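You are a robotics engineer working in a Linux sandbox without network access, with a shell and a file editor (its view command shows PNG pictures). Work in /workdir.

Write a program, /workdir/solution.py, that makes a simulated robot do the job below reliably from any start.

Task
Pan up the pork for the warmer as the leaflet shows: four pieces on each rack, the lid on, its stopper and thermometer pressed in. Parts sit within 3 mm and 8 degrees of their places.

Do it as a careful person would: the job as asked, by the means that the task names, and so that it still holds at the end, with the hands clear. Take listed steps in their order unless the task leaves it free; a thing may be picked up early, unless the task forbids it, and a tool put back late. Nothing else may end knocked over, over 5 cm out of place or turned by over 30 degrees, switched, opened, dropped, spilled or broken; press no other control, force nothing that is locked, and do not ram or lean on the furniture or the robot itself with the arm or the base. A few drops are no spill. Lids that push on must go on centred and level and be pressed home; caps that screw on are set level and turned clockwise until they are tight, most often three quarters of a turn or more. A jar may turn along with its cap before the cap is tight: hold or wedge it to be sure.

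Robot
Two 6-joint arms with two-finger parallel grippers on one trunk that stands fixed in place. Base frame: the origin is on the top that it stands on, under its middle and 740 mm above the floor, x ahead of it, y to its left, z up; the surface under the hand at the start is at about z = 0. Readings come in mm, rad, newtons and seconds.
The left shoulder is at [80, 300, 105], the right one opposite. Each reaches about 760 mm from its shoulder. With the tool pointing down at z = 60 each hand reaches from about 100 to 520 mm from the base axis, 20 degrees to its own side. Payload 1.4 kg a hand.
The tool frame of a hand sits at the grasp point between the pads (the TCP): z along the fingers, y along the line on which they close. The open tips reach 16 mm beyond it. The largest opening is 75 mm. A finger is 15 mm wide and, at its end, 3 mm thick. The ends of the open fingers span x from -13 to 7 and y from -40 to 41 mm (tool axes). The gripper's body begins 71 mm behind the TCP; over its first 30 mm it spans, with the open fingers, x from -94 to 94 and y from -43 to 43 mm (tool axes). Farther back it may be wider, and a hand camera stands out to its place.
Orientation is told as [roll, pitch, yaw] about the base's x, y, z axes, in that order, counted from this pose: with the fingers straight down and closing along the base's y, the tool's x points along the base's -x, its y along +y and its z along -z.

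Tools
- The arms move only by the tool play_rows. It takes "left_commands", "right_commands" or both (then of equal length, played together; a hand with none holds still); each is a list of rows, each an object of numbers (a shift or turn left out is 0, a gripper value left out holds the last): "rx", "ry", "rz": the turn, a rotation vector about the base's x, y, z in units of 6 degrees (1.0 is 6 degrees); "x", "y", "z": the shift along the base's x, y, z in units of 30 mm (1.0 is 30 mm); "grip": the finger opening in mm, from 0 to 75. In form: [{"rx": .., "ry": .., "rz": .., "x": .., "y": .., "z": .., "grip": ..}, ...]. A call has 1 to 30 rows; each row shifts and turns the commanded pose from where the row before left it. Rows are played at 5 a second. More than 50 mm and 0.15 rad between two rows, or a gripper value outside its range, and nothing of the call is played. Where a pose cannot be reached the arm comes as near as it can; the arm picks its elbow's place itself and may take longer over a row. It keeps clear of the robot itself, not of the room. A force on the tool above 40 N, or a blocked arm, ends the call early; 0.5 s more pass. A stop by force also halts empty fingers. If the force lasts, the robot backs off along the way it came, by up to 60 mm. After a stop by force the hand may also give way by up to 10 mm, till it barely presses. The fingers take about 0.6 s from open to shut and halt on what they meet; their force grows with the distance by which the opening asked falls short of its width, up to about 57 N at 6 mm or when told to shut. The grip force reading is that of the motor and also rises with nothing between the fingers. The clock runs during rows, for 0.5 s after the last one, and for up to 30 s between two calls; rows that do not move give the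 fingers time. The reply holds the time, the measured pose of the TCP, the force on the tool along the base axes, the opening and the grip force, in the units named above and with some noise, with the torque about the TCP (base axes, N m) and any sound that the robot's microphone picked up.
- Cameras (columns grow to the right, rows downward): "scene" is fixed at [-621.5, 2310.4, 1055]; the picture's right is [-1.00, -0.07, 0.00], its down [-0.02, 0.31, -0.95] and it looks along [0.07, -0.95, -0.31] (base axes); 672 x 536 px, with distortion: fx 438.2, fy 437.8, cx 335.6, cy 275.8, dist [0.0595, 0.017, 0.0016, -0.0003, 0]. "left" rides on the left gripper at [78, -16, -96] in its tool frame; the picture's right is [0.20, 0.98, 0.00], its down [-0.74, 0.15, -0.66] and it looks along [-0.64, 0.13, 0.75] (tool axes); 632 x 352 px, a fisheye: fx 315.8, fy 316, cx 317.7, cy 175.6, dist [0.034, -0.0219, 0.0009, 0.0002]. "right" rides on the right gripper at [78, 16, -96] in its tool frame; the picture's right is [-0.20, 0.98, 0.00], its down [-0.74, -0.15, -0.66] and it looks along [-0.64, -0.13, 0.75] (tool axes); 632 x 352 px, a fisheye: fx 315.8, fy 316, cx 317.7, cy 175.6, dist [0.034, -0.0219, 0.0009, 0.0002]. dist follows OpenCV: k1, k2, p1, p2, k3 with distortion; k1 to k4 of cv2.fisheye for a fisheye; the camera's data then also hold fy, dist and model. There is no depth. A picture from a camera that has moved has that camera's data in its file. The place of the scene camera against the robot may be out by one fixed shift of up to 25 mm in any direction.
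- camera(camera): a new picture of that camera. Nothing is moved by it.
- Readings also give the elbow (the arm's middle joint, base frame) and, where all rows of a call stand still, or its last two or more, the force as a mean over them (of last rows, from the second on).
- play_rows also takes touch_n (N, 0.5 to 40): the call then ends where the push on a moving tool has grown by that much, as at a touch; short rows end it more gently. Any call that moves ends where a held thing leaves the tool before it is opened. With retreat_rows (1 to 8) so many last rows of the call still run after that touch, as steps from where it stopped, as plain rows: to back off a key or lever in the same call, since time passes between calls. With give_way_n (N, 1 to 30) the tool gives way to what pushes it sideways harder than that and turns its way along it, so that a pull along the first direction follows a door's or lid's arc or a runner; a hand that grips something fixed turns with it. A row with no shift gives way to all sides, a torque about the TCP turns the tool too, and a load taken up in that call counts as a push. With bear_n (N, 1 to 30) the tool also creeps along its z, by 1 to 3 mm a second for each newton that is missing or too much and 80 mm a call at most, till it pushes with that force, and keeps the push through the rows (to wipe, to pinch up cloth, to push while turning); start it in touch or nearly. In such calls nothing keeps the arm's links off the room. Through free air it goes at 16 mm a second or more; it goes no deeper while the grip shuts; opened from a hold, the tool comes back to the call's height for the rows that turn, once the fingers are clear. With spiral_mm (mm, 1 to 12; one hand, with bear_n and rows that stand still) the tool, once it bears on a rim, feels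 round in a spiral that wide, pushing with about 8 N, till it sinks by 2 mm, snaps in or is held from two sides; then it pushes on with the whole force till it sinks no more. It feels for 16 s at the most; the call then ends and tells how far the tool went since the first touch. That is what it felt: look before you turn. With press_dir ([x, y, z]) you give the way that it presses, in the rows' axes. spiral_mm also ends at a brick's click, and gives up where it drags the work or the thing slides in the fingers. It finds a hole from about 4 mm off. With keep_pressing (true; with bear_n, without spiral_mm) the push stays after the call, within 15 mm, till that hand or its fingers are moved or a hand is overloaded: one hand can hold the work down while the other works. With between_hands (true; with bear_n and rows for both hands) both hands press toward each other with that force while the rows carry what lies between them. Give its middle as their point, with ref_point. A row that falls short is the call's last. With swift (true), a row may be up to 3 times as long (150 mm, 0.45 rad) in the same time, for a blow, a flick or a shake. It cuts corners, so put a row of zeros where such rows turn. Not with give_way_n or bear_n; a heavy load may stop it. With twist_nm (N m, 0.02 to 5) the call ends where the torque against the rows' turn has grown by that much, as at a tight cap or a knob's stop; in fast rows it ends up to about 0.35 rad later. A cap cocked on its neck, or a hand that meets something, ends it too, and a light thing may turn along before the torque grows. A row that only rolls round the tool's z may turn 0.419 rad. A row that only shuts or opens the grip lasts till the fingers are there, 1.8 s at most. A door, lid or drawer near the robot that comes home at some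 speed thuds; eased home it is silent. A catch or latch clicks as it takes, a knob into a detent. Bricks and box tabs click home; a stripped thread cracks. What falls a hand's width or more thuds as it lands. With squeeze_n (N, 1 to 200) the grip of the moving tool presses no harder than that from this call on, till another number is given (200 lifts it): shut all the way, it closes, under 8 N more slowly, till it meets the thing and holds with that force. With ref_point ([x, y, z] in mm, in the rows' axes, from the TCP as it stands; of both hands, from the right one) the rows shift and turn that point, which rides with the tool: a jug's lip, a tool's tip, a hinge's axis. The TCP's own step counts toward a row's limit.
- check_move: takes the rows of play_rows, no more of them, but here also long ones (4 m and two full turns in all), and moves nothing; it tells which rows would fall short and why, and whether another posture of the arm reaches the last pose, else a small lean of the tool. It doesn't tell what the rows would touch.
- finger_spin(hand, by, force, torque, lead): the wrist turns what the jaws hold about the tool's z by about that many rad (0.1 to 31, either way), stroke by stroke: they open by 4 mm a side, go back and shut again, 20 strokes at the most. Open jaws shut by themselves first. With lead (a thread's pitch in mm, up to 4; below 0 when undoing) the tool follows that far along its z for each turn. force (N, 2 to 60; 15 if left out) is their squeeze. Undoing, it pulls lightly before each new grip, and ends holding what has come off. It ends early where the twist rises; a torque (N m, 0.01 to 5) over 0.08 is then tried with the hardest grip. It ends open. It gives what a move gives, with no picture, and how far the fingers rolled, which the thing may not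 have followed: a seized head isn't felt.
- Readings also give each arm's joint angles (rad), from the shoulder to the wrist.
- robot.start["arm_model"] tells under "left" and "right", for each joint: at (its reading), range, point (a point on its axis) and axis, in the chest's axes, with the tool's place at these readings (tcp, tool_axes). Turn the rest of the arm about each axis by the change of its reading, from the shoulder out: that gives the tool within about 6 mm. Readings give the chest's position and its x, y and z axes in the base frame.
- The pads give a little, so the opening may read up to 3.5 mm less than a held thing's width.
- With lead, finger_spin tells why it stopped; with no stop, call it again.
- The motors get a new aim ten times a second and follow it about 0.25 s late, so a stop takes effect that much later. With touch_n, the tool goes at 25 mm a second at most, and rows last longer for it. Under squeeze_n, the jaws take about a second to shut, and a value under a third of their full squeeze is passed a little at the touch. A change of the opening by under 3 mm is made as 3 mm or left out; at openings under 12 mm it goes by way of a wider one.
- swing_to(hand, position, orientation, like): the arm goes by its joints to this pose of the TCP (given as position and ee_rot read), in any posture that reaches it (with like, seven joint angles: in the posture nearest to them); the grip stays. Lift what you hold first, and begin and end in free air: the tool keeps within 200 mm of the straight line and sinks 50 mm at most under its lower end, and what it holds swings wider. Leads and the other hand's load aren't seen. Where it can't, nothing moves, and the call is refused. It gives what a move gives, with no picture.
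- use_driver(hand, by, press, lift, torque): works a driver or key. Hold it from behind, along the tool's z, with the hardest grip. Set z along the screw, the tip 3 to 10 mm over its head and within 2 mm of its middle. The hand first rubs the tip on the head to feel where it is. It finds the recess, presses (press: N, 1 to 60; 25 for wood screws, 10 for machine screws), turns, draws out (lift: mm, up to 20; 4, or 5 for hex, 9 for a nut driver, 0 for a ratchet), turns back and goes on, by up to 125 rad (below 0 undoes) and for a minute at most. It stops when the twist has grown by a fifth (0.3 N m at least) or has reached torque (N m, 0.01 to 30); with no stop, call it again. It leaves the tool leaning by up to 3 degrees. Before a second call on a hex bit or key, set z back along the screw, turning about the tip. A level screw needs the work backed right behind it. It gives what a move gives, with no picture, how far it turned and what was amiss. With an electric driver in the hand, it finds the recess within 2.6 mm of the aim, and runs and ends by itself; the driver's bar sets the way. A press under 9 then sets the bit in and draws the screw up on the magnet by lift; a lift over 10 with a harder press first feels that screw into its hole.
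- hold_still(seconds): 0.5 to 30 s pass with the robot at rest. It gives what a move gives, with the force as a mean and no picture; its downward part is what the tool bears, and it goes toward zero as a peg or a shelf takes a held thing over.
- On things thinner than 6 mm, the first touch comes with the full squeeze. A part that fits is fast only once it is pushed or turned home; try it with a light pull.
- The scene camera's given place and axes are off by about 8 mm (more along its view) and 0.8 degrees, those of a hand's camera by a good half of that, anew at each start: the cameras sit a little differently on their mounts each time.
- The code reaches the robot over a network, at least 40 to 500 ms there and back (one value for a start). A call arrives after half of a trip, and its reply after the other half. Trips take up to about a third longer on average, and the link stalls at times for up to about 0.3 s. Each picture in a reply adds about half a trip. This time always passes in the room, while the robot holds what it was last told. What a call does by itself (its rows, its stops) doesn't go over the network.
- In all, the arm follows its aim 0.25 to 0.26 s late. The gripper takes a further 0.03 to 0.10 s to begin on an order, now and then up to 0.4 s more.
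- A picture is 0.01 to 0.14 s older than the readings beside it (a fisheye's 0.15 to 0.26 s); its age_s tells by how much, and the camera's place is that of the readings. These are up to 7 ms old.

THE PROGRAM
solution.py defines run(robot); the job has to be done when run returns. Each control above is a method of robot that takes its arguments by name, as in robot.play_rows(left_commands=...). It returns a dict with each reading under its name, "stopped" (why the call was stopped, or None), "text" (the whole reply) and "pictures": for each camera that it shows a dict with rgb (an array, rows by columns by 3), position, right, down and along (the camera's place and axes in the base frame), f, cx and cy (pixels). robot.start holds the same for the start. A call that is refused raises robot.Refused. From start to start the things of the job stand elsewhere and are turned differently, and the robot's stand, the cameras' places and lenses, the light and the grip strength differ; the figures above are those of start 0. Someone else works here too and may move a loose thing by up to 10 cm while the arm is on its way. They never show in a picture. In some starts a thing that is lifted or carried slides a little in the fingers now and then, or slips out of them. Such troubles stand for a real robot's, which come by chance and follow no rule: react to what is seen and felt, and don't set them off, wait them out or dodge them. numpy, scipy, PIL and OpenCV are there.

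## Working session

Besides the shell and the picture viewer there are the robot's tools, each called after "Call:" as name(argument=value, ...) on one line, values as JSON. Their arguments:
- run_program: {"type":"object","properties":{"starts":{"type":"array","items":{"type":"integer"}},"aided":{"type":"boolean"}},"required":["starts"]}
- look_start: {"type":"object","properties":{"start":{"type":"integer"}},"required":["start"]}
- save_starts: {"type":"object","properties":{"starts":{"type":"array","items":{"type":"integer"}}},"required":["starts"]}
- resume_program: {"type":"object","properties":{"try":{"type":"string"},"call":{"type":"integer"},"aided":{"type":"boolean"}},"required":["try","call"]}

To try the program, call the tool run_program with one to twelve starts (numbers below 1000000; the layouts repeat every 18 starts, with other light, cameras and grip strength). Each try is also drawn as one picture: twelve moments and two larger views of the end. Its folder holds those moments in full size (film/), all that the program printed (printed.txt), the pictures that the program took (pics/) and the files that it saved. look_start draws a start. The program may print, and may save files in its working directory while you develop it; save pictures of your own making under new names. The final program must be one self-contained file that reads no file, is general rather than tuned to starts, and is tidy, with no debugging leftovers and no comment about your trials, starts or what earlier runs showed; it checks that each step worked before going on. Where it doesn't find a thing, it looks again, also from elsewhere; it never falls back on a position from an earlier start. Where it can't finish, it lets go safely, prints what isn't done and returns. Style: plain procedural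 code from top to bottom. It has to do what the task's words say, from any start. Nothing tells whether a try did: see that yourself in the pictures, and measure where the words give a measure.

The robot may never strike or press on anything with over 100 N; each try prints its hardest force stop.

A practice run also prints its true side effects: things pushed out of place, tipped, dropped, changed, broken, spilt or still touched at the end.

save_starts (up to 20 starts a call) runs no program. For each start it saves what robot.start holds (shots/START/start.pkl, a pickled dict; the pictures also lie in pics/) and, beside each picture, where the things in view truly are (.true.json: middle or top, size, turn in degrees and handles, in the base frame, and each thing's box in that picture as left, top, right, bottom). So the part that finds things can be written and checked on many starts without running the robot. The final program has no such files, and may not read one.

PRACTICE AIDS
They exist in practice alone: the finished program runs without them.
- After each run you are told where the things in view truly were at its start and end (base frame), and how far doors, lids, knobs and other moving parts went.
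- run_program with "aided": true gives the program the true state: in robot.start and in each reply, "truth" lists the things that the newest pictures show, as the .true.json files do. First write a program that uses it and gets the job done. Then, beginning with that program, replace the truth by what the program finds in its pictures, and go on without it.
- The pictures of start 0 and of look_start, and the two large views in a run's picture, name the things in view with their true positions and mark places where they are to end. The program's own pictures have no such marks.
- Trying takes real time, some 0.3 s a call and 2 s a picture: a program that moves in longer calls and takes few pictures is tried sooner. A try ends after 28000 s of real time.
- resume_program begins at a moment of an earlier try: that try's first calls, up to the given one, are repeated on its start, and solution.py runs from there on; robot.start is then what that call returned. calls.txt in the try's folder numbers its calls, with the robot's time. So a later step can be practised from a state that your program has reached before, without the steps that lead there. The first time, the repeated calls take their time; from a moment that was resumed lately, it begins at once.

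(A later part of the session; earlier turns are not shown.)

```bash
cd /workdir; cat src/h_move.py src/i_look.py
```

```text
# ------------------------------------------------------------------ moves

ROW_KEYS, ROW_UNIT = ("x", "y", "z", "rx", "ry", "rz"), np.array([30, 30, 30, 6 * DEG, 6 * DEG, 6 * DEG])
PARKED = np.array([-1.3, -0.3, 1.5, 1.4, 1.57, 0.0])
STIFFNESS = np.array([80, 80, 80, 10, 10, 10])


def send(world, arm, steps, opening=None, **options):
    """Play up to 30 shifts and turns of the tool."""
    grip = {} if opening is None else {"grip": float(opening)}
    rows = [dict(zip(ROW_KEYS, (step / ROW_UNIT).tolist()), **grip) for step in steps]
    try:
        return note(world, world.robot.play_rows(**{arm.hand + "_commands": rows}, **options))
    except world.robot.Refused as refusal:
        raise Setback(f"a move was refused: {refusal}") from refusal


def shortfall(reply):
    return max(map(float, re.findall(r"short by ([\d.]+) mm", reply["text"])), default=0.0)


def has_grip(arm):
    return max(arm.family.width - 5, 2) < arm.opening < arm.family.width + 6


def play(world, arm, steps, opening=None, **options):
    """Play shifts and turns of the tool; any stop is a setback."""
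    for first in range(0, len(steps), 30):
        reply = send(world, arm, steps[first:first + 30], opening, **options)
        if reply["stopped"]:
            raise Setback(f"the {arm.hand} arm was stopped: {reply['stopped']}")
        if arm.held and not has_grip(arm):
            raise Setback(f"the {arm.held.kind.name} has slipped")
        if shortfall(reply) > 6:
            raise Setback(f"the {arm.hand} arm fell short of its goal")


def weight(arm):
    return 9.81 * arm.held.kind.mass if arm.held else 0.0


def braced(arm, joints, push=0.0):
    """The angles to command so that the soft joints stay at these under the load and a push straight down."""
    frames = true_links(arm, joints)
    per_newton = (weight_torques(arm.hand, frames, 1 / 9.81) - weight_torques(arm.hand, frames)) / STIFFNESS
    return joints + np.multiply(push - weight(arm), per_newton)


def steps_through(arm, postures):
    tools = links(arm.hand, postures)[:, 6]
    return [difference(after, before) for before, after in zip(tools, tools[1:])]


def eased(rows):
    """Shares of a way at the ends of at least this many rows, of which the first and the last are short."""
    sizes = np.r_[0, 0.5, np.ones(max(int(np.ceil(rows)) - 1, 0)), 0.5]
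    return np.cumsum(sizes) / sizes.sum()


def travel(world, arm, goal, opening=None):
    """Go to a posture by a free way."""
    if joint_room(goal) < 0:
        raise Setback(f"out of the {arm.hand} arm's reach")
    for _ in range(2):
        postures = braced(arm, route(world, arm, goal, opening or 0))
        pace, steps = (32, 0.1) if arm.held else (46, 0.14), []
        for start, end in zip(postures, postures[1:]):
            shares = np.linspace(0, 1, 40)
            bits = np.reshape(steps_through(arm, start + np.outer(shares, end - start)), (-1, 2, 3))
            rows = np.r_[0, np.cumsum((length(bits) / pace).max(1))]
            steps += steps_through(arm, start + np.outer(np.interp(eased(rows[-1]) * rows[-1], rows, shares), end - start))
        play(world, arm, steps + [np.zeros(6)], opening)
        if length(steps_through(arm, np.array([arm.joints, goal]))[0][:3]) < 20:
            break


def step_to(arm, tool):
    """The shift and turn to command so that the tool truly gets to this pose."""
    joints = joints_for(arm, tool) - arm.slack
    if joint_room(joints) < -0.03:
        raise Setback(f"out of the {arm.hand} arm's reach")
    return steps_through(arm, braced(arm, np.array([arm.joints, joints])))[0]


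def slide(world, arm, tool, pace=15.0, **options):
    """Move the tool straight to a pose, by pace mm a row; gives the step that was commanded."""
    step = step_to(arm, tool)
    shares = np.diff(eased(max(length(step[:3]) / pace, length(step[3:]) / 0.06)))
    play(world, arm, np.r_[shares, 0][:, None] * step, **options)
    return step


def settle(world, arm, tool, within=0.6):
    """Take out what friction and sag have left of a move; false, and eased off again, if something is in the way."""
    lag = np.zeros(6)
    for allowed in within * np.linspace(1, 2.6, 10):
        if length(step_to(arm, tool) * [1, 1, 0.5, 40, 40, 40]) < allowed:
            break
        slide(world, arm, tool)
        lag += step_to(arm, tool)
        if length(lag[:3]) > 11:
            play(world, arm, [-lag / 3] * 3)
            return False
    return True


def grip(world, arm, opening, squeeze=200):
    play(world, arm, [np.zeros(6)], opening, squeeze_n=squeeze)


def take_weight(world, arm):
    """Brace the arm for the thing that it has just gripped, without moving the tool."""
    play(world, arm, steps_through(arm, braced(arm, arm.joints, np.linspace(weight(arm), 0, 3)[:, None])) + [np.zeros(6)])


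def can_be_commanded(arm, postures, opening):
    """Which postures the robot accepts as an aim: those within its joints' ranges and clear of its own body."""
    return (joint_room(postures) > 0) & (clearance(arm, postures, FIXTURES, opening) > 6)


def press(world, arm, most):
    """Push straight down, harder and harder, and ease off again; true if something snapped home."""
    postures, snapped, done = braced(arm, arm.joints, np.arange(0, most + 1, 2)[:, None]), False, 0
    last = np.r_[can_be_commanded(arm, postures, arm.opening), False].argmin() - 1
    while not snapped and done < last:
        reply = send(world, arm, steps_through(arm, postures[done:min(done + 2, last) + 1]) + [np.zeros(6)])
        snapped = "snap" in reply["text"]
        if reply["stopped"]:
            return snapped
        if shortfall(reply) > 3:
            break
        done = min(done + 2, last)
    play(world, arm, steps_through(arm, postures[np.r_[done:0:-2, 0]]) + [np.zeros(6)])
    return snapped


def make_room(world, arm):
    """Get the other arm out of this one's way."""
    other = other_arm(world, arm)
    if length((other.joints - PARKED) * LEVERS) > 40:
        travel(world, other, PARKED)


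# ------------------------------------------------------------------ looking

SURVEY = [((-1.4, -0.2, 1.4, 1.4, 1.2, 1.9), 75), ((-1.3, 0.5, 0.7, 1.4, 0.8, 1.9), 75),
          ((-0.5, -0.4, 1.8, 1.4, 0.7, 1.9), 75), ((-0.7, 0.0, 1.4, 1.3, 0.6, 1.9), 0),
          ((0.3, 0.4, 0.8, 1.4, 1.1, 1.9), 0), ((0.3, 0.1, 1.3, 1.2, 0.7, 1.9), 0),
          ((0.3, -0.3, 1.75, 1.4, 1.57, 0.0), 75), ((1.2, -0.6, 2.0, 1.4, 2.6, -1.9), 0),
          ((0.2, -0.2, 1.7, 1.4, 2.5, -1.9), 0), ((-0.6, -0.1, 1.5, 1.4, 2.2, -1.5), 75)]
WANDER = np.array([0.25, 0.25, 0.05, 0.02 * DEG, 0.02 * DEG, 0.1 * DEG])
ASKANCE = np.array(list(product((-0.5, 0.5), (-0.5, 0.5), [0.75])))
PLAY_IN_THE_FINGERS = np.array([1.2, 0.4, 1.2, 1 * DEG, 2.5 * DEG, 1.5 * DEG])


def missing(world):
    return [thing for thing in world.things if thing.pose is None]


def note_table(world):
    """The table reaches at least as far to the sides as the things on it."""
    sides = np.concatenate([carry(thing.pose, hull(thing.kind))[:, 1] for thing in world.things if thing.pose is not None])
    world.table = np.array([(0, sides.min()), (WALL_X - 20, sides.max())])


def tour(world, stray=0.0):
    """Pictures of the whole table from both hands."""
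    views = []
    for arm in (world.arms["right"], world.arms["left"]):
        for posture, opening in SURVEY:
            with suppress(Setback):
                make_room(world, arm)
                travel(world, arm, posture + stray * world.random.uniform(-1, 1, 6), opening)
                views.append(take_view(world, arm))
                if opening:
                    find_camera_mount(arm, views[-1])
    return views


def find_missing(world, views):
    """Search pictures for the things that have no pose; the large ones first, for the others may stand on them."""
    for small in (False, True):
        things = [thing for thing in missing(world) if (thing.kind.name in SMALL) == small]
        if things:
            identify(world, views, things, sight_table(world, views, things))


def survey(world):
    """Find all things and the errors of the arms."""
    for kind in WANTED:
        add_thing(world, kind)
    world.unexplored = [(shift(), np.array([slab(350, 900, 0, 0, 100, 480)]))]
    views = tour(world)
    landmarks = [thing for thing in world.things if thing.kind in (PAN, GRATE, LOW_RACK, TALL_RACK)]
    candidates = sight_table(world, views, landmarks)
    calibrate(world, landmarks, candidates)
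    identify(world, views, landmarks, candidates)
    find_missing(world, views)
    if missing(world):
        find_missing(world, tour(world, 0.1))
    world.unexplored = []
    note_table(world)


def follow(world, view, thing):
    """Search a picture for a thing that is no longer where it was; what it carries goes along."""
    memory, before = remember(world), thing.pose
    height = foot(thing.kind, before)[2]
    floors = {height} if thing.place else {0.0, height * (height > 10)}
    candidates = [sighting for floor in floors for sighting in sightings(world, view, [thing], before[:3, 3], 140, floor)]
    for sighting in sorted(candidates, key=lambda sighting: -sighting.quality):
        if adopt(world, thing, sighting):
            if thing.kind.period == np.pi:
                thing.pose = headed_like(thing.pose, before)
            for rider in riders(world, thing):
                forget(world, rider, thing.pose @ inverse(before) @ rider.pose, NEAR / 2)
            return True
        recall(world, memory)
    return False


def skin_in_sight(world, view, thing):
    """The points of a piece's skin that a picture shows squarely, and which of them look like meat."""
    samples = carry_edges(thing.pose, thing.kind.skin)
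    samples = samples[np.sum(unit(view.camera[:3, 3] - samples[:, :3]) * samples[:, 9:12], 1) > 0.4]
    points = samples[in_sight(view, samples, blinds(world, thing)[0]), :3]
    if len(points) < 0.25 * len(samples):
        return points[:0], np.zeros(0, bool)
    return points, sample(view.images[MEAT], project(carry(inverse(view.camera), points))) > 0.5


def mottle_at(view, points):
    """The pattern of meat at points in the tool frame, scaled so that equal patterns have the product 1."""
    values = sample(view.images[MOTTLE], project(carry(inverse(view.arm.camera), points)))
    return unit(values - values.mean(-1, keepdims=True))


def note_mottle(world, arm, thing):
    """Note how the piece that has just been taken looks; false if there is no meat between the fingers."""
    view = take_view(world, arm)
    points, is_meat = skin_in_sight(world, view, thing)
    thing.marks = carry(inverse(tool_pose(arm)), points[is_meat])
    thing.mottle = mottle_at(view, thing.marks) if is_meat.any() else None
    return is_meat.sum() >= 0.5 * len(points)


def track_grip(view, thing):
    """See by its mottle how a held piece has slid and turned between the fingers."""
    if thing.mottle is None:
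        return False
    best = np.zeros(3)
    for size, counts in ((1, (9, 9, 21)), (0.3, (7, 7, 11)), (0.08, (5, 5, 7))):
        tries = best + size * np.array(list(product(*(np.linspace(-1, 1, count) for count in counts))))
        moves = turn(1, tries[:, 2] * 40 * DEG)
        moves[:, [0, 2], 3] = 12 * tries[:, :2]
        matches = mottle_at(view, carry(moves, thing.marks)) @ thing.mottle
        index = np.argmax(matches - 0.12 * length(tries) ** 2)
        best = tries[index]
    if matches[index] > 0.45:
        thing.grip = moves[index] @ thing.first_grip
        thing.pose = tool_pose(view.arm) @ thing.grip
    return matches[index] > 0.45


def refit_grip(world, view, thing):
    """See how the held thing sits in the fingers; if it is not as it was taken, it has slid."""
    tool = view.camera @ inverse(view.arm.camera)
    expected = tool @ thing.first_grip
    lever = np.kron(np.eye(2), tool[:3, :3])
    lever[:3, 3:] = np.cross(tool[:3, :3].T, expected[:3, 3] - carry(tool, 8 * UP[None])).T
    noise, faint = fit_noise(thing.kind, expected[:3, 3] - view.camera[:3, 3]), thing.kind is THERMOMETER
    for slid, looseness in enumerate((1, np.array([6, 1, 6, 2, 4, 2]))):
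        spread = lever @ np.diag((looseness * PLAY_IN_THE_FINGERS) ** 2) @ lever.T
        found = fit(view, HELD_THERMOMETER if faint else thing.kind, expected, spread + noise, blinds(world, thing))
        if found.score > thing.kind.needed * (0.6 if faint and not slid else 1) and found.surprise < 16:
            if slid or is_exact(thing.kind):
                thing.pose = nudge(expected, spread @ np.linalg.solve(spread + noise, found.step))
                thing.grip = inverse(tool) @ thing.pose
            if slid:
                thing.first_grip = thing.grip
            return True
    return False


def verify(world, view, thing):
    """Whether a picture shows a thing where it is expected, and whether it shows clearly that it has gone."""
    if thing.kind is PORK:
        _, is_meat = skin_in_sight(world, view, thing)
        return is_meat.sum() > 0.6 * len(is_meat), is_meat.sum() < 0.4 * len(is_meat)
    found = (observe if is_exact(thing.kind) else examine)(world, view, thing)
    return found.good, found.share > 0.6 and found.score < 0.4 * thing.kind.needed


def look(world, arm, wanted=None):
    """Take a picture and bring all that it shows up to date; what has clearly gone, or is wanted, is searched for."""
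    view, lost = take_view(world, arm), []
    for thing in sorted(world.things, key=lambda thing: (thing.kind.roughness, thing.kind is PAN)):
        thing.seen = False
        if thing is arm.held:
            thing.seen = track_grip(view, thing) if thing.kind is PORK else refit_grip(world, view, thing)
        elif thing.pose is not None and not thing.covered and length(thing.pose[:3, 3] - view.camera[:3, 3]) < 480:
            loosen(world, thing, WANDER)
            thing.seen, gone = verify(world, view, thing)
            if (gone and not thing.place) or (thing is wanted and not thing.seen and thing.kind is not PORK):
                lost.append(thing)
    for thing in lost:
        thing.seen = follow(world, view, thing)
        thing.checked = False
    return view


def viewpoint(world, points, distance, directions, stray, used):
    """An empty hand and a posture from which it sees some points, from near one of the directions but a new one."""
    centre, offers = points.mean(0), []
    screens = solids(thing for thing in world.things if thing.kind.opaque)
    for arm in [arm for arm in world.arms.values() if not arm.held]:
        wished = unit(world.random.choice(directions, 8000))
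        away = unit(world.random.normal(wished, (stray, stray, 0)))
        cameras = np.tile(np.eye(4), (len(away), 1, 1))
        cameras[:, :3, :3] = Rotation.random(len(away), world.random).as_matrix()
        cameras[:, :3, 3] = centre + away * distance * world.random.uniform(0.9, 1.25, (len(away), 1))
        joints = joints_for(arm, cameras @ inverse(arm.camera))
        good = np.flatnonzero((joint_room(joints) > 0.08) & (np.sum(cameras[:, :3, 2] * away, 1) < -0.6))
        hidden = 1 - in_picture(Record(camera=cameras[good], free=free_pixels(arm)), points).mean(1)
        sight_lines = centre + away[good, None] * np.linspace(60, distance, 12)[:, None]
        costs = 5000 * hidden + length((joints[good] - arm.joints) * LEVERS) + 500 * length(away - wished)[good] ** 2
        costs += sum(800 * np.exp(-(length(away[good] - side) / 0.4) ** 2) for side in used)
        costs += 2000 * (distance_to(screens, sight_lines, 5).min(1) < 5)
        costs += 500 * like_failures(arm, cameras[good] @ inverse(arm.camera)) + 600 * (joints[good, 2] < BENT_ELBOW)
        free = clearance(arm, joints[good], obstacles(world), arm.opening) > MARGIN_ON_THE_WAY
        offers += [(cost, arm, joints[index], away[index]) for cost, index in zip(costs[free], good[free])]
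    if not offers and stray < 0.5:
        return viewpoint(world, points, distance, directions, stray + 0.2, used)
    if not offers:
        raise Setback("no place to look from")
    _, arm, posture, side = min(offers, key=lambda offer: offer[0])
    used.append(side)
    return arm, posture


def surroundings(thing, margin):
    """A grid of points at half a thing's height that reaches beyond it by a margin."""
    half = (np.abs(thing.kind.slabs[:, :2]) + thing.kind.slabs[:, 3:5] + thing.kind.slabs[:, 6:7]).max(0) + margin
    grid = np.array(list(product(np.linspace(-1, 1, 9) * half[0], np.linspace(-1, 1, 5) * half[1], [0])))
    return carry(thing.pose, grid + middle(thing.kind, shift()))


def look_at(world, thing, points, distance, directions=(UP,), stray=0.02, used=None):
    """Go and look at a thing from where these points are in view."""
    arm, posture = viewpoint(world, points, distance, directions, stray, [] if used is None else used)
    make_room(world, arm)
    travel(world, arm, posture)
    return look(world, arm, thing)


def above(thing):
    """The directions from which a thing is measured: pork from over its ends, where their height does not matter,
    and anything else from over its top, even if it has fallen over."""
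    leans = np.outer((-0.2, 0.2), thing.pose[:3, 0]) if thing.kind is PORK else 0.7 * thing.pose[None, :3, 2]
    return unit(UP + leans * [1, 1, 0])


def centre_pork(world, view, thing):
    """Measure a piece from over both ends; the picture at hand serves for one if it was taken from there."""
    centre, views = middle(PORK, thing.pose), []
    towards = unit(view.camera[:3, 3] - centre)
    loosen(world, thing, (3, 3, 0, 0, 0, 0))
    for direction in sorted(above(thing), key=lambda direction: -direction @ towards):
        if length(direction - towards) > 0.08 or length(view.camera[:3, 3] - centre) > 260:
            view = look_at(world, thing, surroundings(thing, 10), 190, [direction])
        if thing.seen and measure_pork(world, view, thing):
            views.append(view)
    if not thing.place:
        thing.pose = at_rest(world, thing, thing.pose)
    if len(views) == 2:
        note_shape(world, views, thing)


def inspect(world, thing):
    """Measure a thing from above; if it isn't there, look from several sides and at last on the whole table."""
    near, before, used = 190 if thing.kind.name in SMALL else 280, thing.pose, []
    for margin, distance, stray in ((10, near, 0.02), (30, 240, 0.4), (80, 320, 0.4), (80, 320, 0.4), (80, 320, 0.4)):
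        view = look_at(world, thing, surroundings(thing, margin), distance, above(thing), stray, used)
        if thing.kind is PORK:
            found = examine(world, view, thing)
            thing.seen = (found.good and found.surprise < 10) or follow(world, view, thing) or thing.seen
        if thing.seen:
            break
    else:
        thing.pose = thing.place = None
        return find_missing(world, tour(world, 0.1))
    if thing.kind is PORK:
        centre_pork(world, view, thing)
    if len(thing.kind.rests) > 1 and not thing.snapped:
        second = look_at(world, thing, surroundings(thing, 10), near, ASKANCE + above(thing) * [1, 1, 0], 0.1)
        choose_rest(world, [view, second], thing)
    if thing.kind.twins and not riders(world, thing):
        aim(world, view)
        thing.pose = thing.pose @ best_twin(view, thing.kind, thing.pose, blinds(world, thing))[0]
    if thing.kind is LID and thing.place:
        points = np.vstack([surroundings(thing, 10), surroundings(thing.place.parent, 20)])
        look_at(world, thing, points, 360, ASKANCE @ thing.pose[:3, :3].T, 0.1)
    thing.checked = len(used) == 1 or length((thing.pose - before)[:3, 3]) < 5
```

```bash
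cd /workdir; cat src/j_plan.py
```

```text
# ------------------------------------------------------------------ grasps and plans

BACKED_OFF = shift(15, 0, -65)
FIRST_LIFT, MOST_SAG = 45.0, 41.0
NO_PLAN = Record(cost=np.inf)
PARKED_ARM = np.array([slab(125, 125, 125, 0, 350)])


def grasp_family(points, tip_depth, jaws, pitches, tilts=(0, 1, 1), yaws=(0,), leeway=0, frame=shift()):
    """Grasps round each (x, z, cost) point in a frame of a thing, which the finger tips pass by tip_depth.

    jaws are the openings before and in the grip.  The hand pitches about the line on which it closes and
    tilts across it; both are given in degrees as the largest angle, the step, and the angle that counts as
    one unit of cost.  Gaps may be leeway mm tighter than usual.
    """
    poses, costs = [], []
    pitch_range, tilt_range = (np.arange(-most, most + 1, step) for most, step, _ in (pitches, tilts))
    for (x, z, cost), yaw, pitch, tilt in product(points, yaws, pitch_range, tilt_range):
        beyond = np.clip((tip_depth - 6 * abs(np.sin(pitch * DEG))) / np.cos(pitch * DEG), 3.5, 14)
        attitude = turn(2, yaw * DEG) @ turn(0, tilt * DEG) @ turn(1, pitch * DEG) @ FINGERS_DOWN
        poses.append(frame @ shift(x, 0, z) @ attitude @ shift(z=beyond - 16))
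        costs.append(cost + (pitch / pitches[2]) ** 2 + abs(tilt) / tilts[2])
    return Record(poses=np.array(poses), costs=np.array(costs), opening=jaws[0], width=jaws[1], leeway=leeway)


def tab_grasps(deck):
    return (grasp_family([(0, deck + 22, 0)], 12, (36, 4), (48, 4, 40), yaws=[90]),
            grasp_family([(0, deck + 24, 10)], 10, (24, 4), (56, 2, 40), (6, 6, 3), yaws=[90], leeway=3))


def set_handling(kind, *families, alike=2, squeeze=200, sway=12 * DEG, engages=8, press=0, accuracy=1.4,
                 relay_cost=2.5, laid=None):
    """How a kind is held, the usual grasps first; it is alike in so many headings and may sway so far on the way.

    It meets its place from the height engages, is pressed in with press newtons and has to sit within accuracy.
    Putting it down on the way costs relay_cost; it is then let go at one of the tilts laid.
    """
    vars(kind).update(families=families, turns=turn(2, np.arange(alike) * 2 * np.pi / alike), squeeze=squeeze,
                      sway=sway, engages=engages, press=press, accuracy=accuracy, relay_cost=relay_cost,
                      laid=[tipped(kind.bodies, degrees) for degrees in laid] if laid else [shift()])


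set_handling(PORK, grasp_family([(0, 20, 0)], 10.5, (56, 42), (50, 10, 40), (10, 10, 8)),
             grasp_family([(0, 20, 4), (0, 26, 4.5), (0, 30, 6), (-15, 26, 6), (15, 26, 6)], 10.5, (50, 42),
                          (50, 10, 40), (30, 10, 12)),
             grasp_family([(0, 22, 12), (0, 26, 12)], 7, (49, 42), (40, 20, 40), (45, 15, 30), leeway=3),
             squeeze=25, sway=np.pi)
TIPPING = grasp_family([(0, PORK_AXIS, 0)], 7, (55, 42), (40, 10, 30), (24, 48, 60), leeway=1.5)
TIPPING_ANGLE = 48 * DEG
set_handling(LOW_RACK, *tab_grasps(LOW_DECK))
set_handling(TALL_RACK, *tab_grasps(TALL_DECK))
set_handling(LID, grasp_family([(0, HANDLE_Z, 0)], 14, (44, 12), (49, 7, 50), (49, 7, 60), yaws=[0, 180]),
             grasp_family([(0, HANDLE_Z, 10)], 12, (32, 12), (52, 8, 50), (52, 8, 60), yaws=[0, 180], leeway=2),
             alike=1, engages=14, accuracy=3.2)
set_handling(STOPPER, grasp_family([(0, 21, 0)], 7, (31, 16), (56, 4, 30)),
             grasp_family([(0, 22, 4)], 6, (26, 16), (60, 4, 30), leeway=3),
             grasp_family([(0, 22, 8)], 6, (31, 16), (120, 8, 60), leeway=2),
             alike=36, sway=np.pi, engages=12, press=22, relay_cost=4, laid=(0, 62))
set_handling(THERMOMETER, grasp_family([(0, 32, 0), (0, 35, 1)], 5, (58, 42), (56, 4, 40)),
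             grasp_family([(0, 32, 4)], 8, (58, 42), (56, 4, 40), (16, 8, 8)),
             grasp_family([(0, 14, 6)], 5, (36, 12), (0, 1, 1), (30, 15, 5), yaws=[0, 180],
                          frame=shift(z=33) @ turn(0, np.pi / 2)),
             grasp_family([(0, 33, 10)], 6, (51, 42), (60, 4, 40), (8, 8, 8), leeway=3),
             grasp_family([(0, 30, 14)], 5, (54, 42), (144, 3, 90), leeway=2),
             alike=36, sway=np.pi, engages=25, press=18, relay_cost=8, laid=(56, 81))


def pose_of(place):
    return place.parent.pose @ place.offset if place.parent else place.offset


def stroke_costs(arm, strokes, around, opening, wanted, leeway):
    """What tight joints and tight gaps make strokes of four tool poses cost; infinite where they can't be made."""
    costs = np.full(wanted.shape, np.inf)
    joints = joints_for(arm, strokes[wanted])
    room, gap = joint_room(joints).min(1), np.zeros(len(joints))
    reached = room > 0.05 - leeway / 100
    gap[reached] = clearance(arm, joints[reached].reshape(-1, 6), around, opening).reshape(-1, 4).min(1)
    tightness = (4 * np.maximum(0.25 - room, 0) + 10 * np.maximum(0.65 - joints[..., 2].min(1), 0)
                 + 0.15 * np.maximum(7 - gap, 0) + np.maximum(-gap, 0))
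    costs[wanted] = np.where(reached & (gap > 0.5 - leeway), tightness, np.inf)
    return costs


def stroke(pose, step):
    return np.array([nudge(pose, share * step) for share in np.linspace(0, 1, 4)])


def force_costs(arm, tools, push, opening):
    """What a push, or a pull if negative, costs: the more the wrist yields the more, and much if it can't be commanded."""
    joints = joints_for(arm, tools)
    aims = braced(arm, joints, push + weight(arm))
    here, there = (links(arm.hand, angles)[..., 6, :3, 3] for angles in (joints, aims))
    possible = can_be_commanded(arm, aims, opening) & (there[..., 2] - here[..., 2] < MOST_SAG)
    return 3 * length(aims - joints) + 5 * ~possible


def ways_up(arm, kind, pose, around, rise):
    """The strokes by which a thing may leave a pose, each with its cost and the cheapest first.

    With a rise it must go straight up by so much, and may tip a little where the wrist can't keep it level.
    Without, it may go aslant, toward the arm or out from under something.
    """
    inward, across = unit(np.array([(mount(arm.hand) - pose)[:3, 3], pose[:3, 1]]) * [1, 1, 0])
    if rise:
        return [(tip / 4, stroke(pose, np.r_[rise * (1 + tip / 60) * UP, tip * DEG * np.cross(UP, inward)])) for tip in (0, 7, 12)]
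    ways, points = [], hull(kind)
    for slant in (np.zeros(3), 0.4 * inward, 0.9 * inward, 0.5 * across, -0.5 * across):
        poses = stroke(pose, np.r_[FIRST_LIFT * (UP + slant), 0, 0, 0])
        gap = distance_to(around, carry(poses[1:], points), 4).min()
        if gap > 3 or not slant.any():
            ways.append((length(slant) + np.clip(1 - gap, 0, 2), poses))
    return sorted(ways, key=lambda way: way[0])


def access(world, arm, thing, pose, family, place=None, useful=True):
    """Per useful grasp, the best way to take a thing that has this pose, or to set it down there if that is a place."""
    kind, around = thing.kind, obstacles(world, thing) + [(mount(other_arm(world, arm).hand), PARKED_ARM)]
    turns, grasps, leeway = kind.turns, family.poses, family.leeway
    tools = pose @ turns[:, None] @ grasps
    balls = hand_balls(arm, family.opening)
    fits = useful & (distance_to([(shift(), kind.slabs)], carry(grasps, balls[:, 1:4]), 20) > balls[:, 4] - 3 * leeway).all(1)
    backing = tools[:, :, None] @ stroke(shift(), difference(BACKED_OFF, shift()))
    costs = stroke_costs(arm, backing, around, family.opening, np.tile(fits, (len(turns), 1)), leeway)
    reached, push = np.isfinite(costs), kind.press if place and place.parent and kind.press else -9.81 * kind.mass
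    costs[reached] += 2 * like_failures(arm, tools[reached]) + force_costs(arm, tools[reached], push, family.width)
    lifts, lift_costs = np.zeros(costs.shape + (4, 4)), np.full(costs.shape, np.inf)
    for cost, poses in ways_up(arm, kind, pose, around, place and place.rise):
        wanted, lift = np.isfinite(costs) & np.isinf(lift_costs), poses @ inverse(pose)
        lifts[wanted] = lift[-1]
        lift_costs[wanted] = cost + stroke_costs(arm, lift @ tools[:, :, None], around, family.width, wanted, leeway)[wanted]
    best = (costs + lift_costs).argmin(0), np.arange(len(grasps))
    return Record(family=family, costs=(costs + lift_costs)[best], turns=turns[best[0]], lifts=lifts[best],
                  joints=np.nan_to_num(solve_joints(arm.hand, tools[best])))


def transfer(arm, thing, place, taking, giving):
    family = taking.family
    costs = family.costs + taking.costs + giving.costs + np.sum((giving.joints - taking.joints)[:, 3:] ** 2, 1) / 12
    best = costs.argmin()
    return Record(arm=arm, thing=thing, place=place, cost=costs[best], lift=taking.lifts[best], family=family,
                  grasp=taking.turns[best] @ family.poses[best], roll=0.0)


def possible_grasps(ways):
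    return np.isfinite([way.costs for way in ways]).any(0)


def is_possible(way):
    return np.isfinite(way.costs).any()


def loose(world, kind):
    return [thing for thing in world.things if thing.kind is kind and not thing.place and thing.pose is not None]


def cheapest(plans):
    return min(plans, key=lambda plan: plan.cost, default=NO_PLAN)


def free_spots(world, thing):
    """Places on the grate or the table where a thing would lie free, those between the arms first; some need room to roll."""
    kind, around, points = thing.kind, obstacles(world, thing), hull(thing.kind)
    grates = [inverse(grate.pose) for grate in loose(world, GRATE) if kind is PORK]
    draws = world.random.uniform((90, -300, 0), (560, 620, 2 * np.pi), (3000, 3))
    draws = draws[np.argsort(np.hypot(draws[:, 0] - 280, draws[:, 1]) * world.random.uniform(1, 3, len(draws)))]
    for room, (x, y, yaw) in product((45, 30, 15) if suspected_roll(thing) or len(kind.rests) > 1 else (15,), draws):
        pose = shift(x, y) @ turn(2, yaw) @ world.random.choice(kind.laid)
        footprint = carry(pose, points)
        on_grate = any(np.all(np.abs(carry(grate, footprint)[:, :2]) + room < (161, 143)) for grate in grates)
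        on_table = np.all((footprint[:, :2] > world.table[0]) & (footprint[:, :2] < world.table[1]))
        others = [solid for solid in around if solid is not TABLE and not (on_grate and solid[1] is GRATE.slabs)]
        pose[2, 3] += GRATE_TOP * on_grate
        if on_table and distance_to(others, carry(pose, points), room).min() > room:
            yield Record(kind=kind, parent=None, offset=pose, rise=30)


def relays(world, thing, places, family, roll=0.0):
    """Plans that bring a thing to a free spot from which an arm can take it on to one of the places, and undo a roll."""
    arms, plans = list(world.arms.values()), []
    taking = {arm: access(world, arm, thing, thing.pose @ rolled(roll), family) for arm in arms}
    if not any(map(is_possible, taking.values())):
        return []
    for later in thing.kind.families:
        giving = {arm: [access(world, arm, thing, pose_of(place), later, place) for place in places] for arm in arms}
        if any(possible_grasps(ways).any() for ways in giving.values()):
            break
    for spot in islice(free_spots(world, thing), 60):
        there = {arm: access(world, arm, thing, spot.offset, later, useful=possible_grasps(giving[arm])) for arm in arms}
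        onward = cheapest(transfer(arm, thing, place, there[arm], way) for arm in arms for place, way in zip(places, giving[arm]))
        if np.isfinite(onward.cost):
            there = {arm: access(world, arm, thing, spot.offset, family, spot, possible_grasps([taking[arm]])) for arm in arms}
            plan = cheapest(transfer(arm, thing, spot, taking[arm], there[arm]) for arm in arms)
            plan.cost = thing.kind.relay_cost + plan.cost / 3 + onward.cost + 0.5 * (spot.offset[2, 3] < GRATE_TOP)
            plan.grasp, plan.roll = rolled(roll) @ plan.grasp, roll
            plans += [plan] * int(np.isfinite(plan.cost))
        if len(plans) == 10:
            break
    return plans


def choose_transfer(world, things, places):
    """The best way to get one of these things to one of these places, or to a spot on the way there."""
    kind, plans = things[0].kind, []
    for family in kind.families:
        if cheapest(plans).cost < family.costs.min() + 2.5:
            break
        effort = dict.fromkeys(things, np.inf)
        for arm in world.arms.values():
            taking = {thing: access(world, arm, thing, thing.pose, family) for thing in things}
            effort = {thing: min(effort[thing], (family.costs + taking[thing].costs).min()) for thing in things}
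            for place in places:
                giving = access(world, arm, things[0], pose_of(place), family, place, possible_grasps(taking.values()))
                plans += [transfer(arm, thing, place, taking[thing], giving) for thing in things]
        if cheapest(plans).cost > family.costs.min() + kind.relay_cost + 1:
            plans += relays(world, min(things, key=effort.get), places, family)
    return cheapest(plans)


def clearing(world, thing):
    """Plans that take the loose part which lies closest to a thing out of the way."""
    points = carry(thing.pose, hull(thing.kind))
    gaps = {(other, place): distance_to(solids([other]), points, 80).min() for step in world.steps for place in step[:1]
            for other in loose(world, place.kind) if other is not thing and place.parent.pose is not None}
    return [plan for other, place in sorted(gaps, key=gaps.get)[:1] if gaps[other, place] < 80
            for plan in relays(world, other, [place], other.kind.families[0])]


def ways_forward(world, things, places):
    """Plans toward getting one of these things to one of these places: for upright ones first, then for rolled ones."""
    upright = [thing for thing in things if not suspected_roll(thing)]
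    for choice in filter(None, ([thing for thing in upright if thing.checked], [thing for thing in upright if not thing.checked])):
        yield choose_transfer(world, choice, places)
    doubtful = [thing for thing in things if suspected_roll(thing)]
    for thing in doubtful:
        yield cheapest(relays(world, thing, places, TIPPING, suspected_roll(thing) * TIPPING_ANGLE))
    for family, thing in product(PORK.families, doubtful):
        yield cheapest(relays(world, thing, places, family))


def choose_lid_heading(world, seat):
    """The lid fits either way round: take the way in which it and then its fittings are easiest to put on."""
    places, costs = [seat] + [step[0] for step in world.steps if step[0].parent.kind is LID], []
    for offset in (seat.offset, seat.offset @ turn(2, np.pi)):
        memory, seat.offset, total = remember(world), offset, 0.0
        for place in places:
            for thing in loose(world, place.kind):
                total += min(choose_transfer(world, [thing], [place]).cost, 100)
                thing.pose = pose_of(place)
        recall(world, memory)
        costs.append(total)
    if costs[0] < costs[1]:
        seat.offset = seat.offset @ turn(2, np.pi)
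```

```bash
cd /workdir; cat src/k_handle.py src/l_job.py
```

```text
# ------------------------------------------------------------------ taking and setting down

SET_DOWN = np.array([2.5, 2.5, 2.0, 1.5 * DEG, 1.5 * DEG, 3 * DEG])
HOPS = [(0, 0)] + [(radius * np.cos(angle), radius * np.sin(angle)) for radius, count in ((1.8, 5), (3.3, 8))
                   for angle in np.arange(count) * 6 * np.pi / count]


def goal_of(thing, place):
    """Of the poses that are right at a place, the one that heads most nearly as the thing does."""
    goals = pose_of(place) @ thing.kind.turns
    return goals[np.argmax(goals[:, :3, 0] @ thing.pose[:3, 0])]


def misfit(thing):
    """How far a thing is from its place: sideways, in height and in angle."""
    step = difference(thing.pose, goal_of(thing, thing.place))
    return np.array([length(step[:2]), abs(step[2]), length(step[3:5] if thing.kind.period == 0 else step[3:])])


def grasp(world, plan):
    """Close the fingers on a thing and take up its weight; false if it did not lie as the plan had it."""
    arm, thing, planned = plan.arm, plan.thing, plan.thing.pose
    kind, suspicion, arm.family = thing.kind, suspected_roll(thing), plan.family
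    make_room(world, arm)
    travel(world, arm, joints_for(arm, planned @ plan.grasp @ BACKED_OFF), plan.family.opening)
    loosen(world, thing, WANDER * 2)
    look(world, arm, thing)
    if not thing.seen:
        raise Setback(f"the {kind.name} is not seen before the hand")
    change = difference(thing.pose @ plan.grasp, planned @ plan.grasp)
    if not thing.checked or length(change[:3]) > 9 or length(change[3:]) > 10 * DEG:
        return False
    slide(world, arm, thing.pose @ plan.grasp @ shift(0, 0, -30))
    slide(world, arm, thing.pose @ plan.grasp, 8, touch_n=20)
    if is_exact(kind):
        look(world, arm)
    if not thing.checked or not settle(world, arm, thing.pose @ plan.grasp, 1.2):
        raise Setback(f"the fingers did not get round the {kind.name}")
    grip(world, arm, 0, kind.squeeze)
    if not has_grip(arm):
        raise Setback(f"the fingers closed to {arm.opening:.0f} mm on the {kind.name}")
    if kind is PORK:
        note_pinch(arm, thing)
    if suspected_roll(thing) != suspicion:
        grip(world, arm, plan.family.opening)
        back_off(world, arm)
        loosen(world, thing, SET_DOWN)
        thing.checked = False
        return False
    miss = difference(inverse(tool_pose(arm)) @ thing.pose @ plan.grasp, np.eye(4))
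    thing.grip = thing.first_grip = nudge(np.eye(4), miss * [1, 0, 1, 0, 1, 0]) @ inverse(plan.grasp) @ rolled(plan.roll)
    move(world, thing, tool_pose(arm) @ thing.grip)
    if kind is PORK and not note_mottle(world, arm, thing):
        raise Setback("the pork is not seen between the fingers")
    arm.held, thing.place, thing.handled = thing, None, True
    take_weight(world, arm)
    return True


def way_in(world, arm, place):
    """How the thing, as it is held, can come down onto a place."""
    as_held = Record(poses=inverse(arm.held.grip)[None], opening=arm.family.opening, width=arm.family.width, leeway=4)
    return access(world, arm, arm.held, pose_of(place), as_held, place)


def bring(world, arm, place):
    """Carry the held thing to above a place, and on if the place is seen to have moved."""
    thing = arm.held
    for _ in range(3):
        expected, way = pose_of(place), way_in(world, arm, place)
        if not is_possible(way):
            raise Setback(f"the {thing.kind.name} can't be set down as it is held")
        travel(world, arm, joints_for(arm, way.lifts[0] @ expected @ way.turns[0] @ inverse(thing.grip)))
        look(world, arm, place.parent if place.parent and place.parent.kind in (PAN, LID) else None)
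        if length(pose_of(place)[:3, 3] - expected[:3, 3]) < 10:
            return settle(world, arm, way.lifts[0] @ goal_of(thing, place) @ inverse(thing.grip), 2.5)
    raise Setback(f"the place of the {thing.kind.name} keeps moving")


def tool_over(thing, place, x, y, height):
    """The pose of the tool that holds a thing so far from its place."""
    return shift(x, y, height) @ goal_of(thing, place) @ inverse(thing.grip)


def find_hole(world, arm, place):
    """Set the tip of the held thermometer down lightly at one point after another till it sinks into its hole."""
    thing = arm.held
    for x, y in HOPS:
        settle(world, arm, tool_over(thing, place, x, y, thing.kind.engages))
        step = slide(world, arm, tool_over(thing, place, x, y, 11), 5)
        height = thing.pose[2, 3] - pose_of(place)[2, 3]
        if height < 17:
            return slide(world, arm, shift(z=5 - height) @ tool_pose(arm), 5)
        play(world, arm, [-step / 3] * 3)
    raise Setback("the thermometer missed its hole")


def lower(world, arm, place):
    """Lower the held thing onto a place, or press it in; at a free spot it may land wherever it touches."""
    thing, kind = arm.held, arm.held.kind
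    slide(world, arm, tool_over(thing, place, 0, 0, kind.engages), 10, touch_n=20)
    look(world, arm)
    if not settle(world, arm, tool_over(thing, place, 0, 0, kind.engages)):
        if place.parent:
            raise Setback(f"the {kind.name} meets something above its place")
    elif kind.press and place.parent:
        place.parent.checked = False
        if kind is THERMOMETER:
            find_hole(world, arm, place)
        else:
            slide(world, arm, tool_over(thing, place, 0, 0, 1), 5)
        thing.snapped = press(world, arm, 1.5 * kind.press)
    else:
        slide(world, arm, tool_over(thing, place, 0, 0, 1), 5)
        settle(world, arm, tool_over(thing, place, 0, 0, 1))


def back_off(world, arm):
    """Draw the hand back from its work, as far as the arm can."""
    tool = tool_pose(arm)
    with suppress(Setback):
        slide(world, arm, tool @ shift(0, 0, -25), 10)
        slide(world, arm, tool @ BACKED_OFF)


def release(world, arm, place):
    """Let go of the held thing at a place, draw back and look at it."""
    thing, arm.held = arm.held, None
    forget(world, thing, lying_like(goal_of(thing, place), thing.pose), SET_DOWN)
    if place.parent and thing.kind in (TALL_RACK, LID):
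        for other in world.things:
            other.covered = other.place is not None and other not in riders(world, thing)
    thing.place, thing.lay = place if place.parent else None, thing.pose[:3, 3]
    grip(world, arm, arm.family.opening)
    back_off(world, arm)
    look(world, arm, thing)


def still_holds(world, arm):
    note(world, world.robot.hold_still(seconds=0.5))
    return arm.held and has_grip(arm)


def set_down(world, plan, close_by):
    """Put the held thing at its place or, if that fails, at some free spot."""
    arm, thing = plan.arm, plan.thing
    spots = (spot for spot in islice(free_spots(world, thing), 200) if is_possible(way_in(world, arm, spot)))
    for place in chain([plan.place] * 2, islice(spots, 5)):
        before = tool_pose(arm)
        try:
            if not close_by:
                bring(world, arm, place)
            lower(world, arm, place)
        except Setback as setback:
            print("setback:", setback)
            close_by = False
            if not still_holds(world, arm):
                raise
            if length((tool_pose(arm) - before)[:3, 3]) > 3:
                arm.failures.append(tool_pose(arm))
                with suppress(Setback):
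                    slide(world, arm, shift(z=30) @ tool_pose(arm))
        else:
            return release(world, arm, place)
    raise Setback(f"no spot for the {thing.kind.name}")


def carry_out(world, plan):
    """Take a thing to a place; one that is nearly there is only lifted a little."""
    arm, thing = plan.arm, plan.thing
    close_by = thing.place is plan.place and np.all(misfit(thing) < (10, 8, 12 * DEG))
    if grasp(world, plan):
        thing.corrections += close_by
        if not close_by:
            slide(world, arm, plan.lift @ tool_pose(arm), 12)
        set_down(world, plan, close_by)
        if plan.roll:
            note_tipping(thing, plan.roll)
        if plan.roll or not thing.seen:
            inspect(world, thing)


def touch_down(world, arm):
    """Lower the hand until what it holds rests on something."""
    with suppress(Setback):
        while settle(world, arm, shift(z=-12) @ tool_pose(arm), 4):
            pass


def landed(world, thing):
    """The level pose in which a thing comes to stand when it falls straight down."""
    level, heights = lying_like(shift(), thing.pose), np.arange(0, max(thing.pose[2, 3], 0) + 10, 2.0)
    gaps = distance_to(supports(world, thing), carry(level, hull(thing.kind))[:, None] + np.outer(heights, UP), 1).min(0)
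    return shift(z=np.max(heights * (gaps < 0.5))) @ level


def recover(world, plan):
    """Let go after a setback, draw the hand back and find the thing again."""
    arm, thing = plan.arm, plan.thing
    arm.failures.append(tool_pose(arm))
    if arm.held:
        if still_holds(world, arm):
            touch_down(world, arm)
        elif thing.kind is PORK:
            tumble(thing, 0.4)
        arm.held = None
        forget(world, thing, landed(world, thing), NEAR)
    if thing.pose is not None:
        with suppress(Setback):
            grip(world, arm, plan.family.opening)
        if distance_to(obstacles(world), tool_pose(arm)[None, :3, 3], 30)[0] < 30:
            back_off(world, arm)
        loosen(world, thing, SET_DOWN)
        inspect(world, thing)


def attempt(world, plan):
    try:
        carry_out(world, plan)
    except Setback as setback:
        print("setback:", setback)
        recover(world, plan)


# ------------------------------------------------------------------ the job

LID_SEAT = 55.0
SLOTS = (-104.7, -40.0, 40.0, 104.7)
MOST_SECONDS, MOST_ACTIONS = 2700, 200


def steps_of_the_leaflet(world):
    """The places to fill, step by step."""
    pan, low_rack, tall_rack, lid = (next(thing for thing in world.things if thing.kind is kind)
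                                     for kind in (PAN, LOW_RACK, TALL_RACK, LID))

    def place(kind, parent, offset, rise):
        return Record(kind=kind, parent=parent, offset=offset, rise=rise)

    def slots(rack, deck, rise):
        return [place(PORK, rack, shift(x, 0, deck + 1.2) @ turn(2, np.pi / 2), rise) for x in SLOTS]

    return [[place(LOW_RACK, pan, shift(z=PAN_FLOOR), 78)], slots(low_rack, LOW_DECK, 65),
            [place(TALL_RACK, pan, shift(z=PAN_FLOOR), 78)], slots(tall_rack, TALL_DECK, 52),
            [place(LID, pan, shift(z=LID_SEAT), 50)],
            [place(STOPPER, lid, shift(-GROMMET_X, 0, GROMMET_Z - 7.9), 30)],
            [place(THERMOMETER, lid, shift(GROMMET_X, 0, GROMMET_Z - 21.5), 40)]]


def is_off(thing):
    """Whether a placed thing should be taken again; what has snapped in is not."""
    if thing.kind.press:
        return thing.checked and not thing.snapped and (thing.corrections < 2 or misfit(thing)[1] > 2)
    allowed = np.array([thing.kind.accuracy, max(1.4 * thing.kind.accuracy, 3), 5 * DEG])
    allowed *= 1.2 ** thing.corrections if thing.corrections < 4 else 3
    return thing.checked and (np.any(misfit(thing) > allowed) or suspected_roll(thing) != 0)


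def advance(world, things, places):
    """Take one step toward getting one of these things to one of these places; false if there is none."""
    plan = next((plan for plan in ways_forward(world, things, places) if np.isfinite(plan.cost)), NO_PLAN)
    unchecked = [thing for thing in things if not thing.checked]
    if plan is NO_PLAN and unchecked:
        inspect(world, unchecked[0])
        return True
    if plan is NO_PLAN:
        plan = cheapest(plan for thing in things for plan in clearing(world, thing))
    if plan is NO_PLAN:
        return False
    if plan.thing.checked:
        attempt(world, plan)
    else:
        inspect(world, plan.thing)
    return True


def work_on(world, places):
    """Do the next thing toward having a thing at each place, inspected and not off; false if nothing can be done."""
    kind, parent = places[0].kind, places[0].parent
    placed = [thing for thing in world.things if thing.place in places]
    empty = [place for place in places if place not in [thing.place for thing in placed]]
    off, things = [thing for thing in placed if is_off(thing)], loose(world, kind)
    if parent.pose is None or (empty and not things):
        find_missing(world, tour(world, 0.1))
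    elif off:
        return advance(world, off[:1], [off[0].place])
    elif empty:
        if kind is LID and things[0].checked:
            choose_lid_heading(world, empty[0])
        return advance(world, things, empty)
    else:
        inspect(world, next(thing for thing in placed if not thing.checked))
    return True


def open_steps(world):
    """The steps that are not done; what is covered, and a rack that carries pork, is left as it is."""
    done = [thing.place for thing in world.things if thing.place and (
        thing.covered or (thing.kind is not LID and riders(world, thing)) or (thing.checked and not is_off(thing)))]
    return [places for places in world.steps if any(place not in done for place in places)]


def assemble(world):
    """Work on the first step that is not done, till all are or nothing more can be done."""
    for _ in range(MOST_ACTIONS):
        try:
            if not open_steps(world) or world.clock > MOST_SECONDS or not work_on(world, open_steps(world)[0]):
                return
        except Setback as setback:
            print("setback:", setback)


def run(robot):
    world = new_world(robot)
    survey(world)
    world.steps = steps_of_the_leaflet(world)
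    assemble(world)
    for places in open_steps(world):
        print(f"not done: {places[0].kind.name} on the {places[0].parent.kind.name}")
    for arm in world.arms.values():
        with suppress(Setback):
            make_room(world, arm)
```

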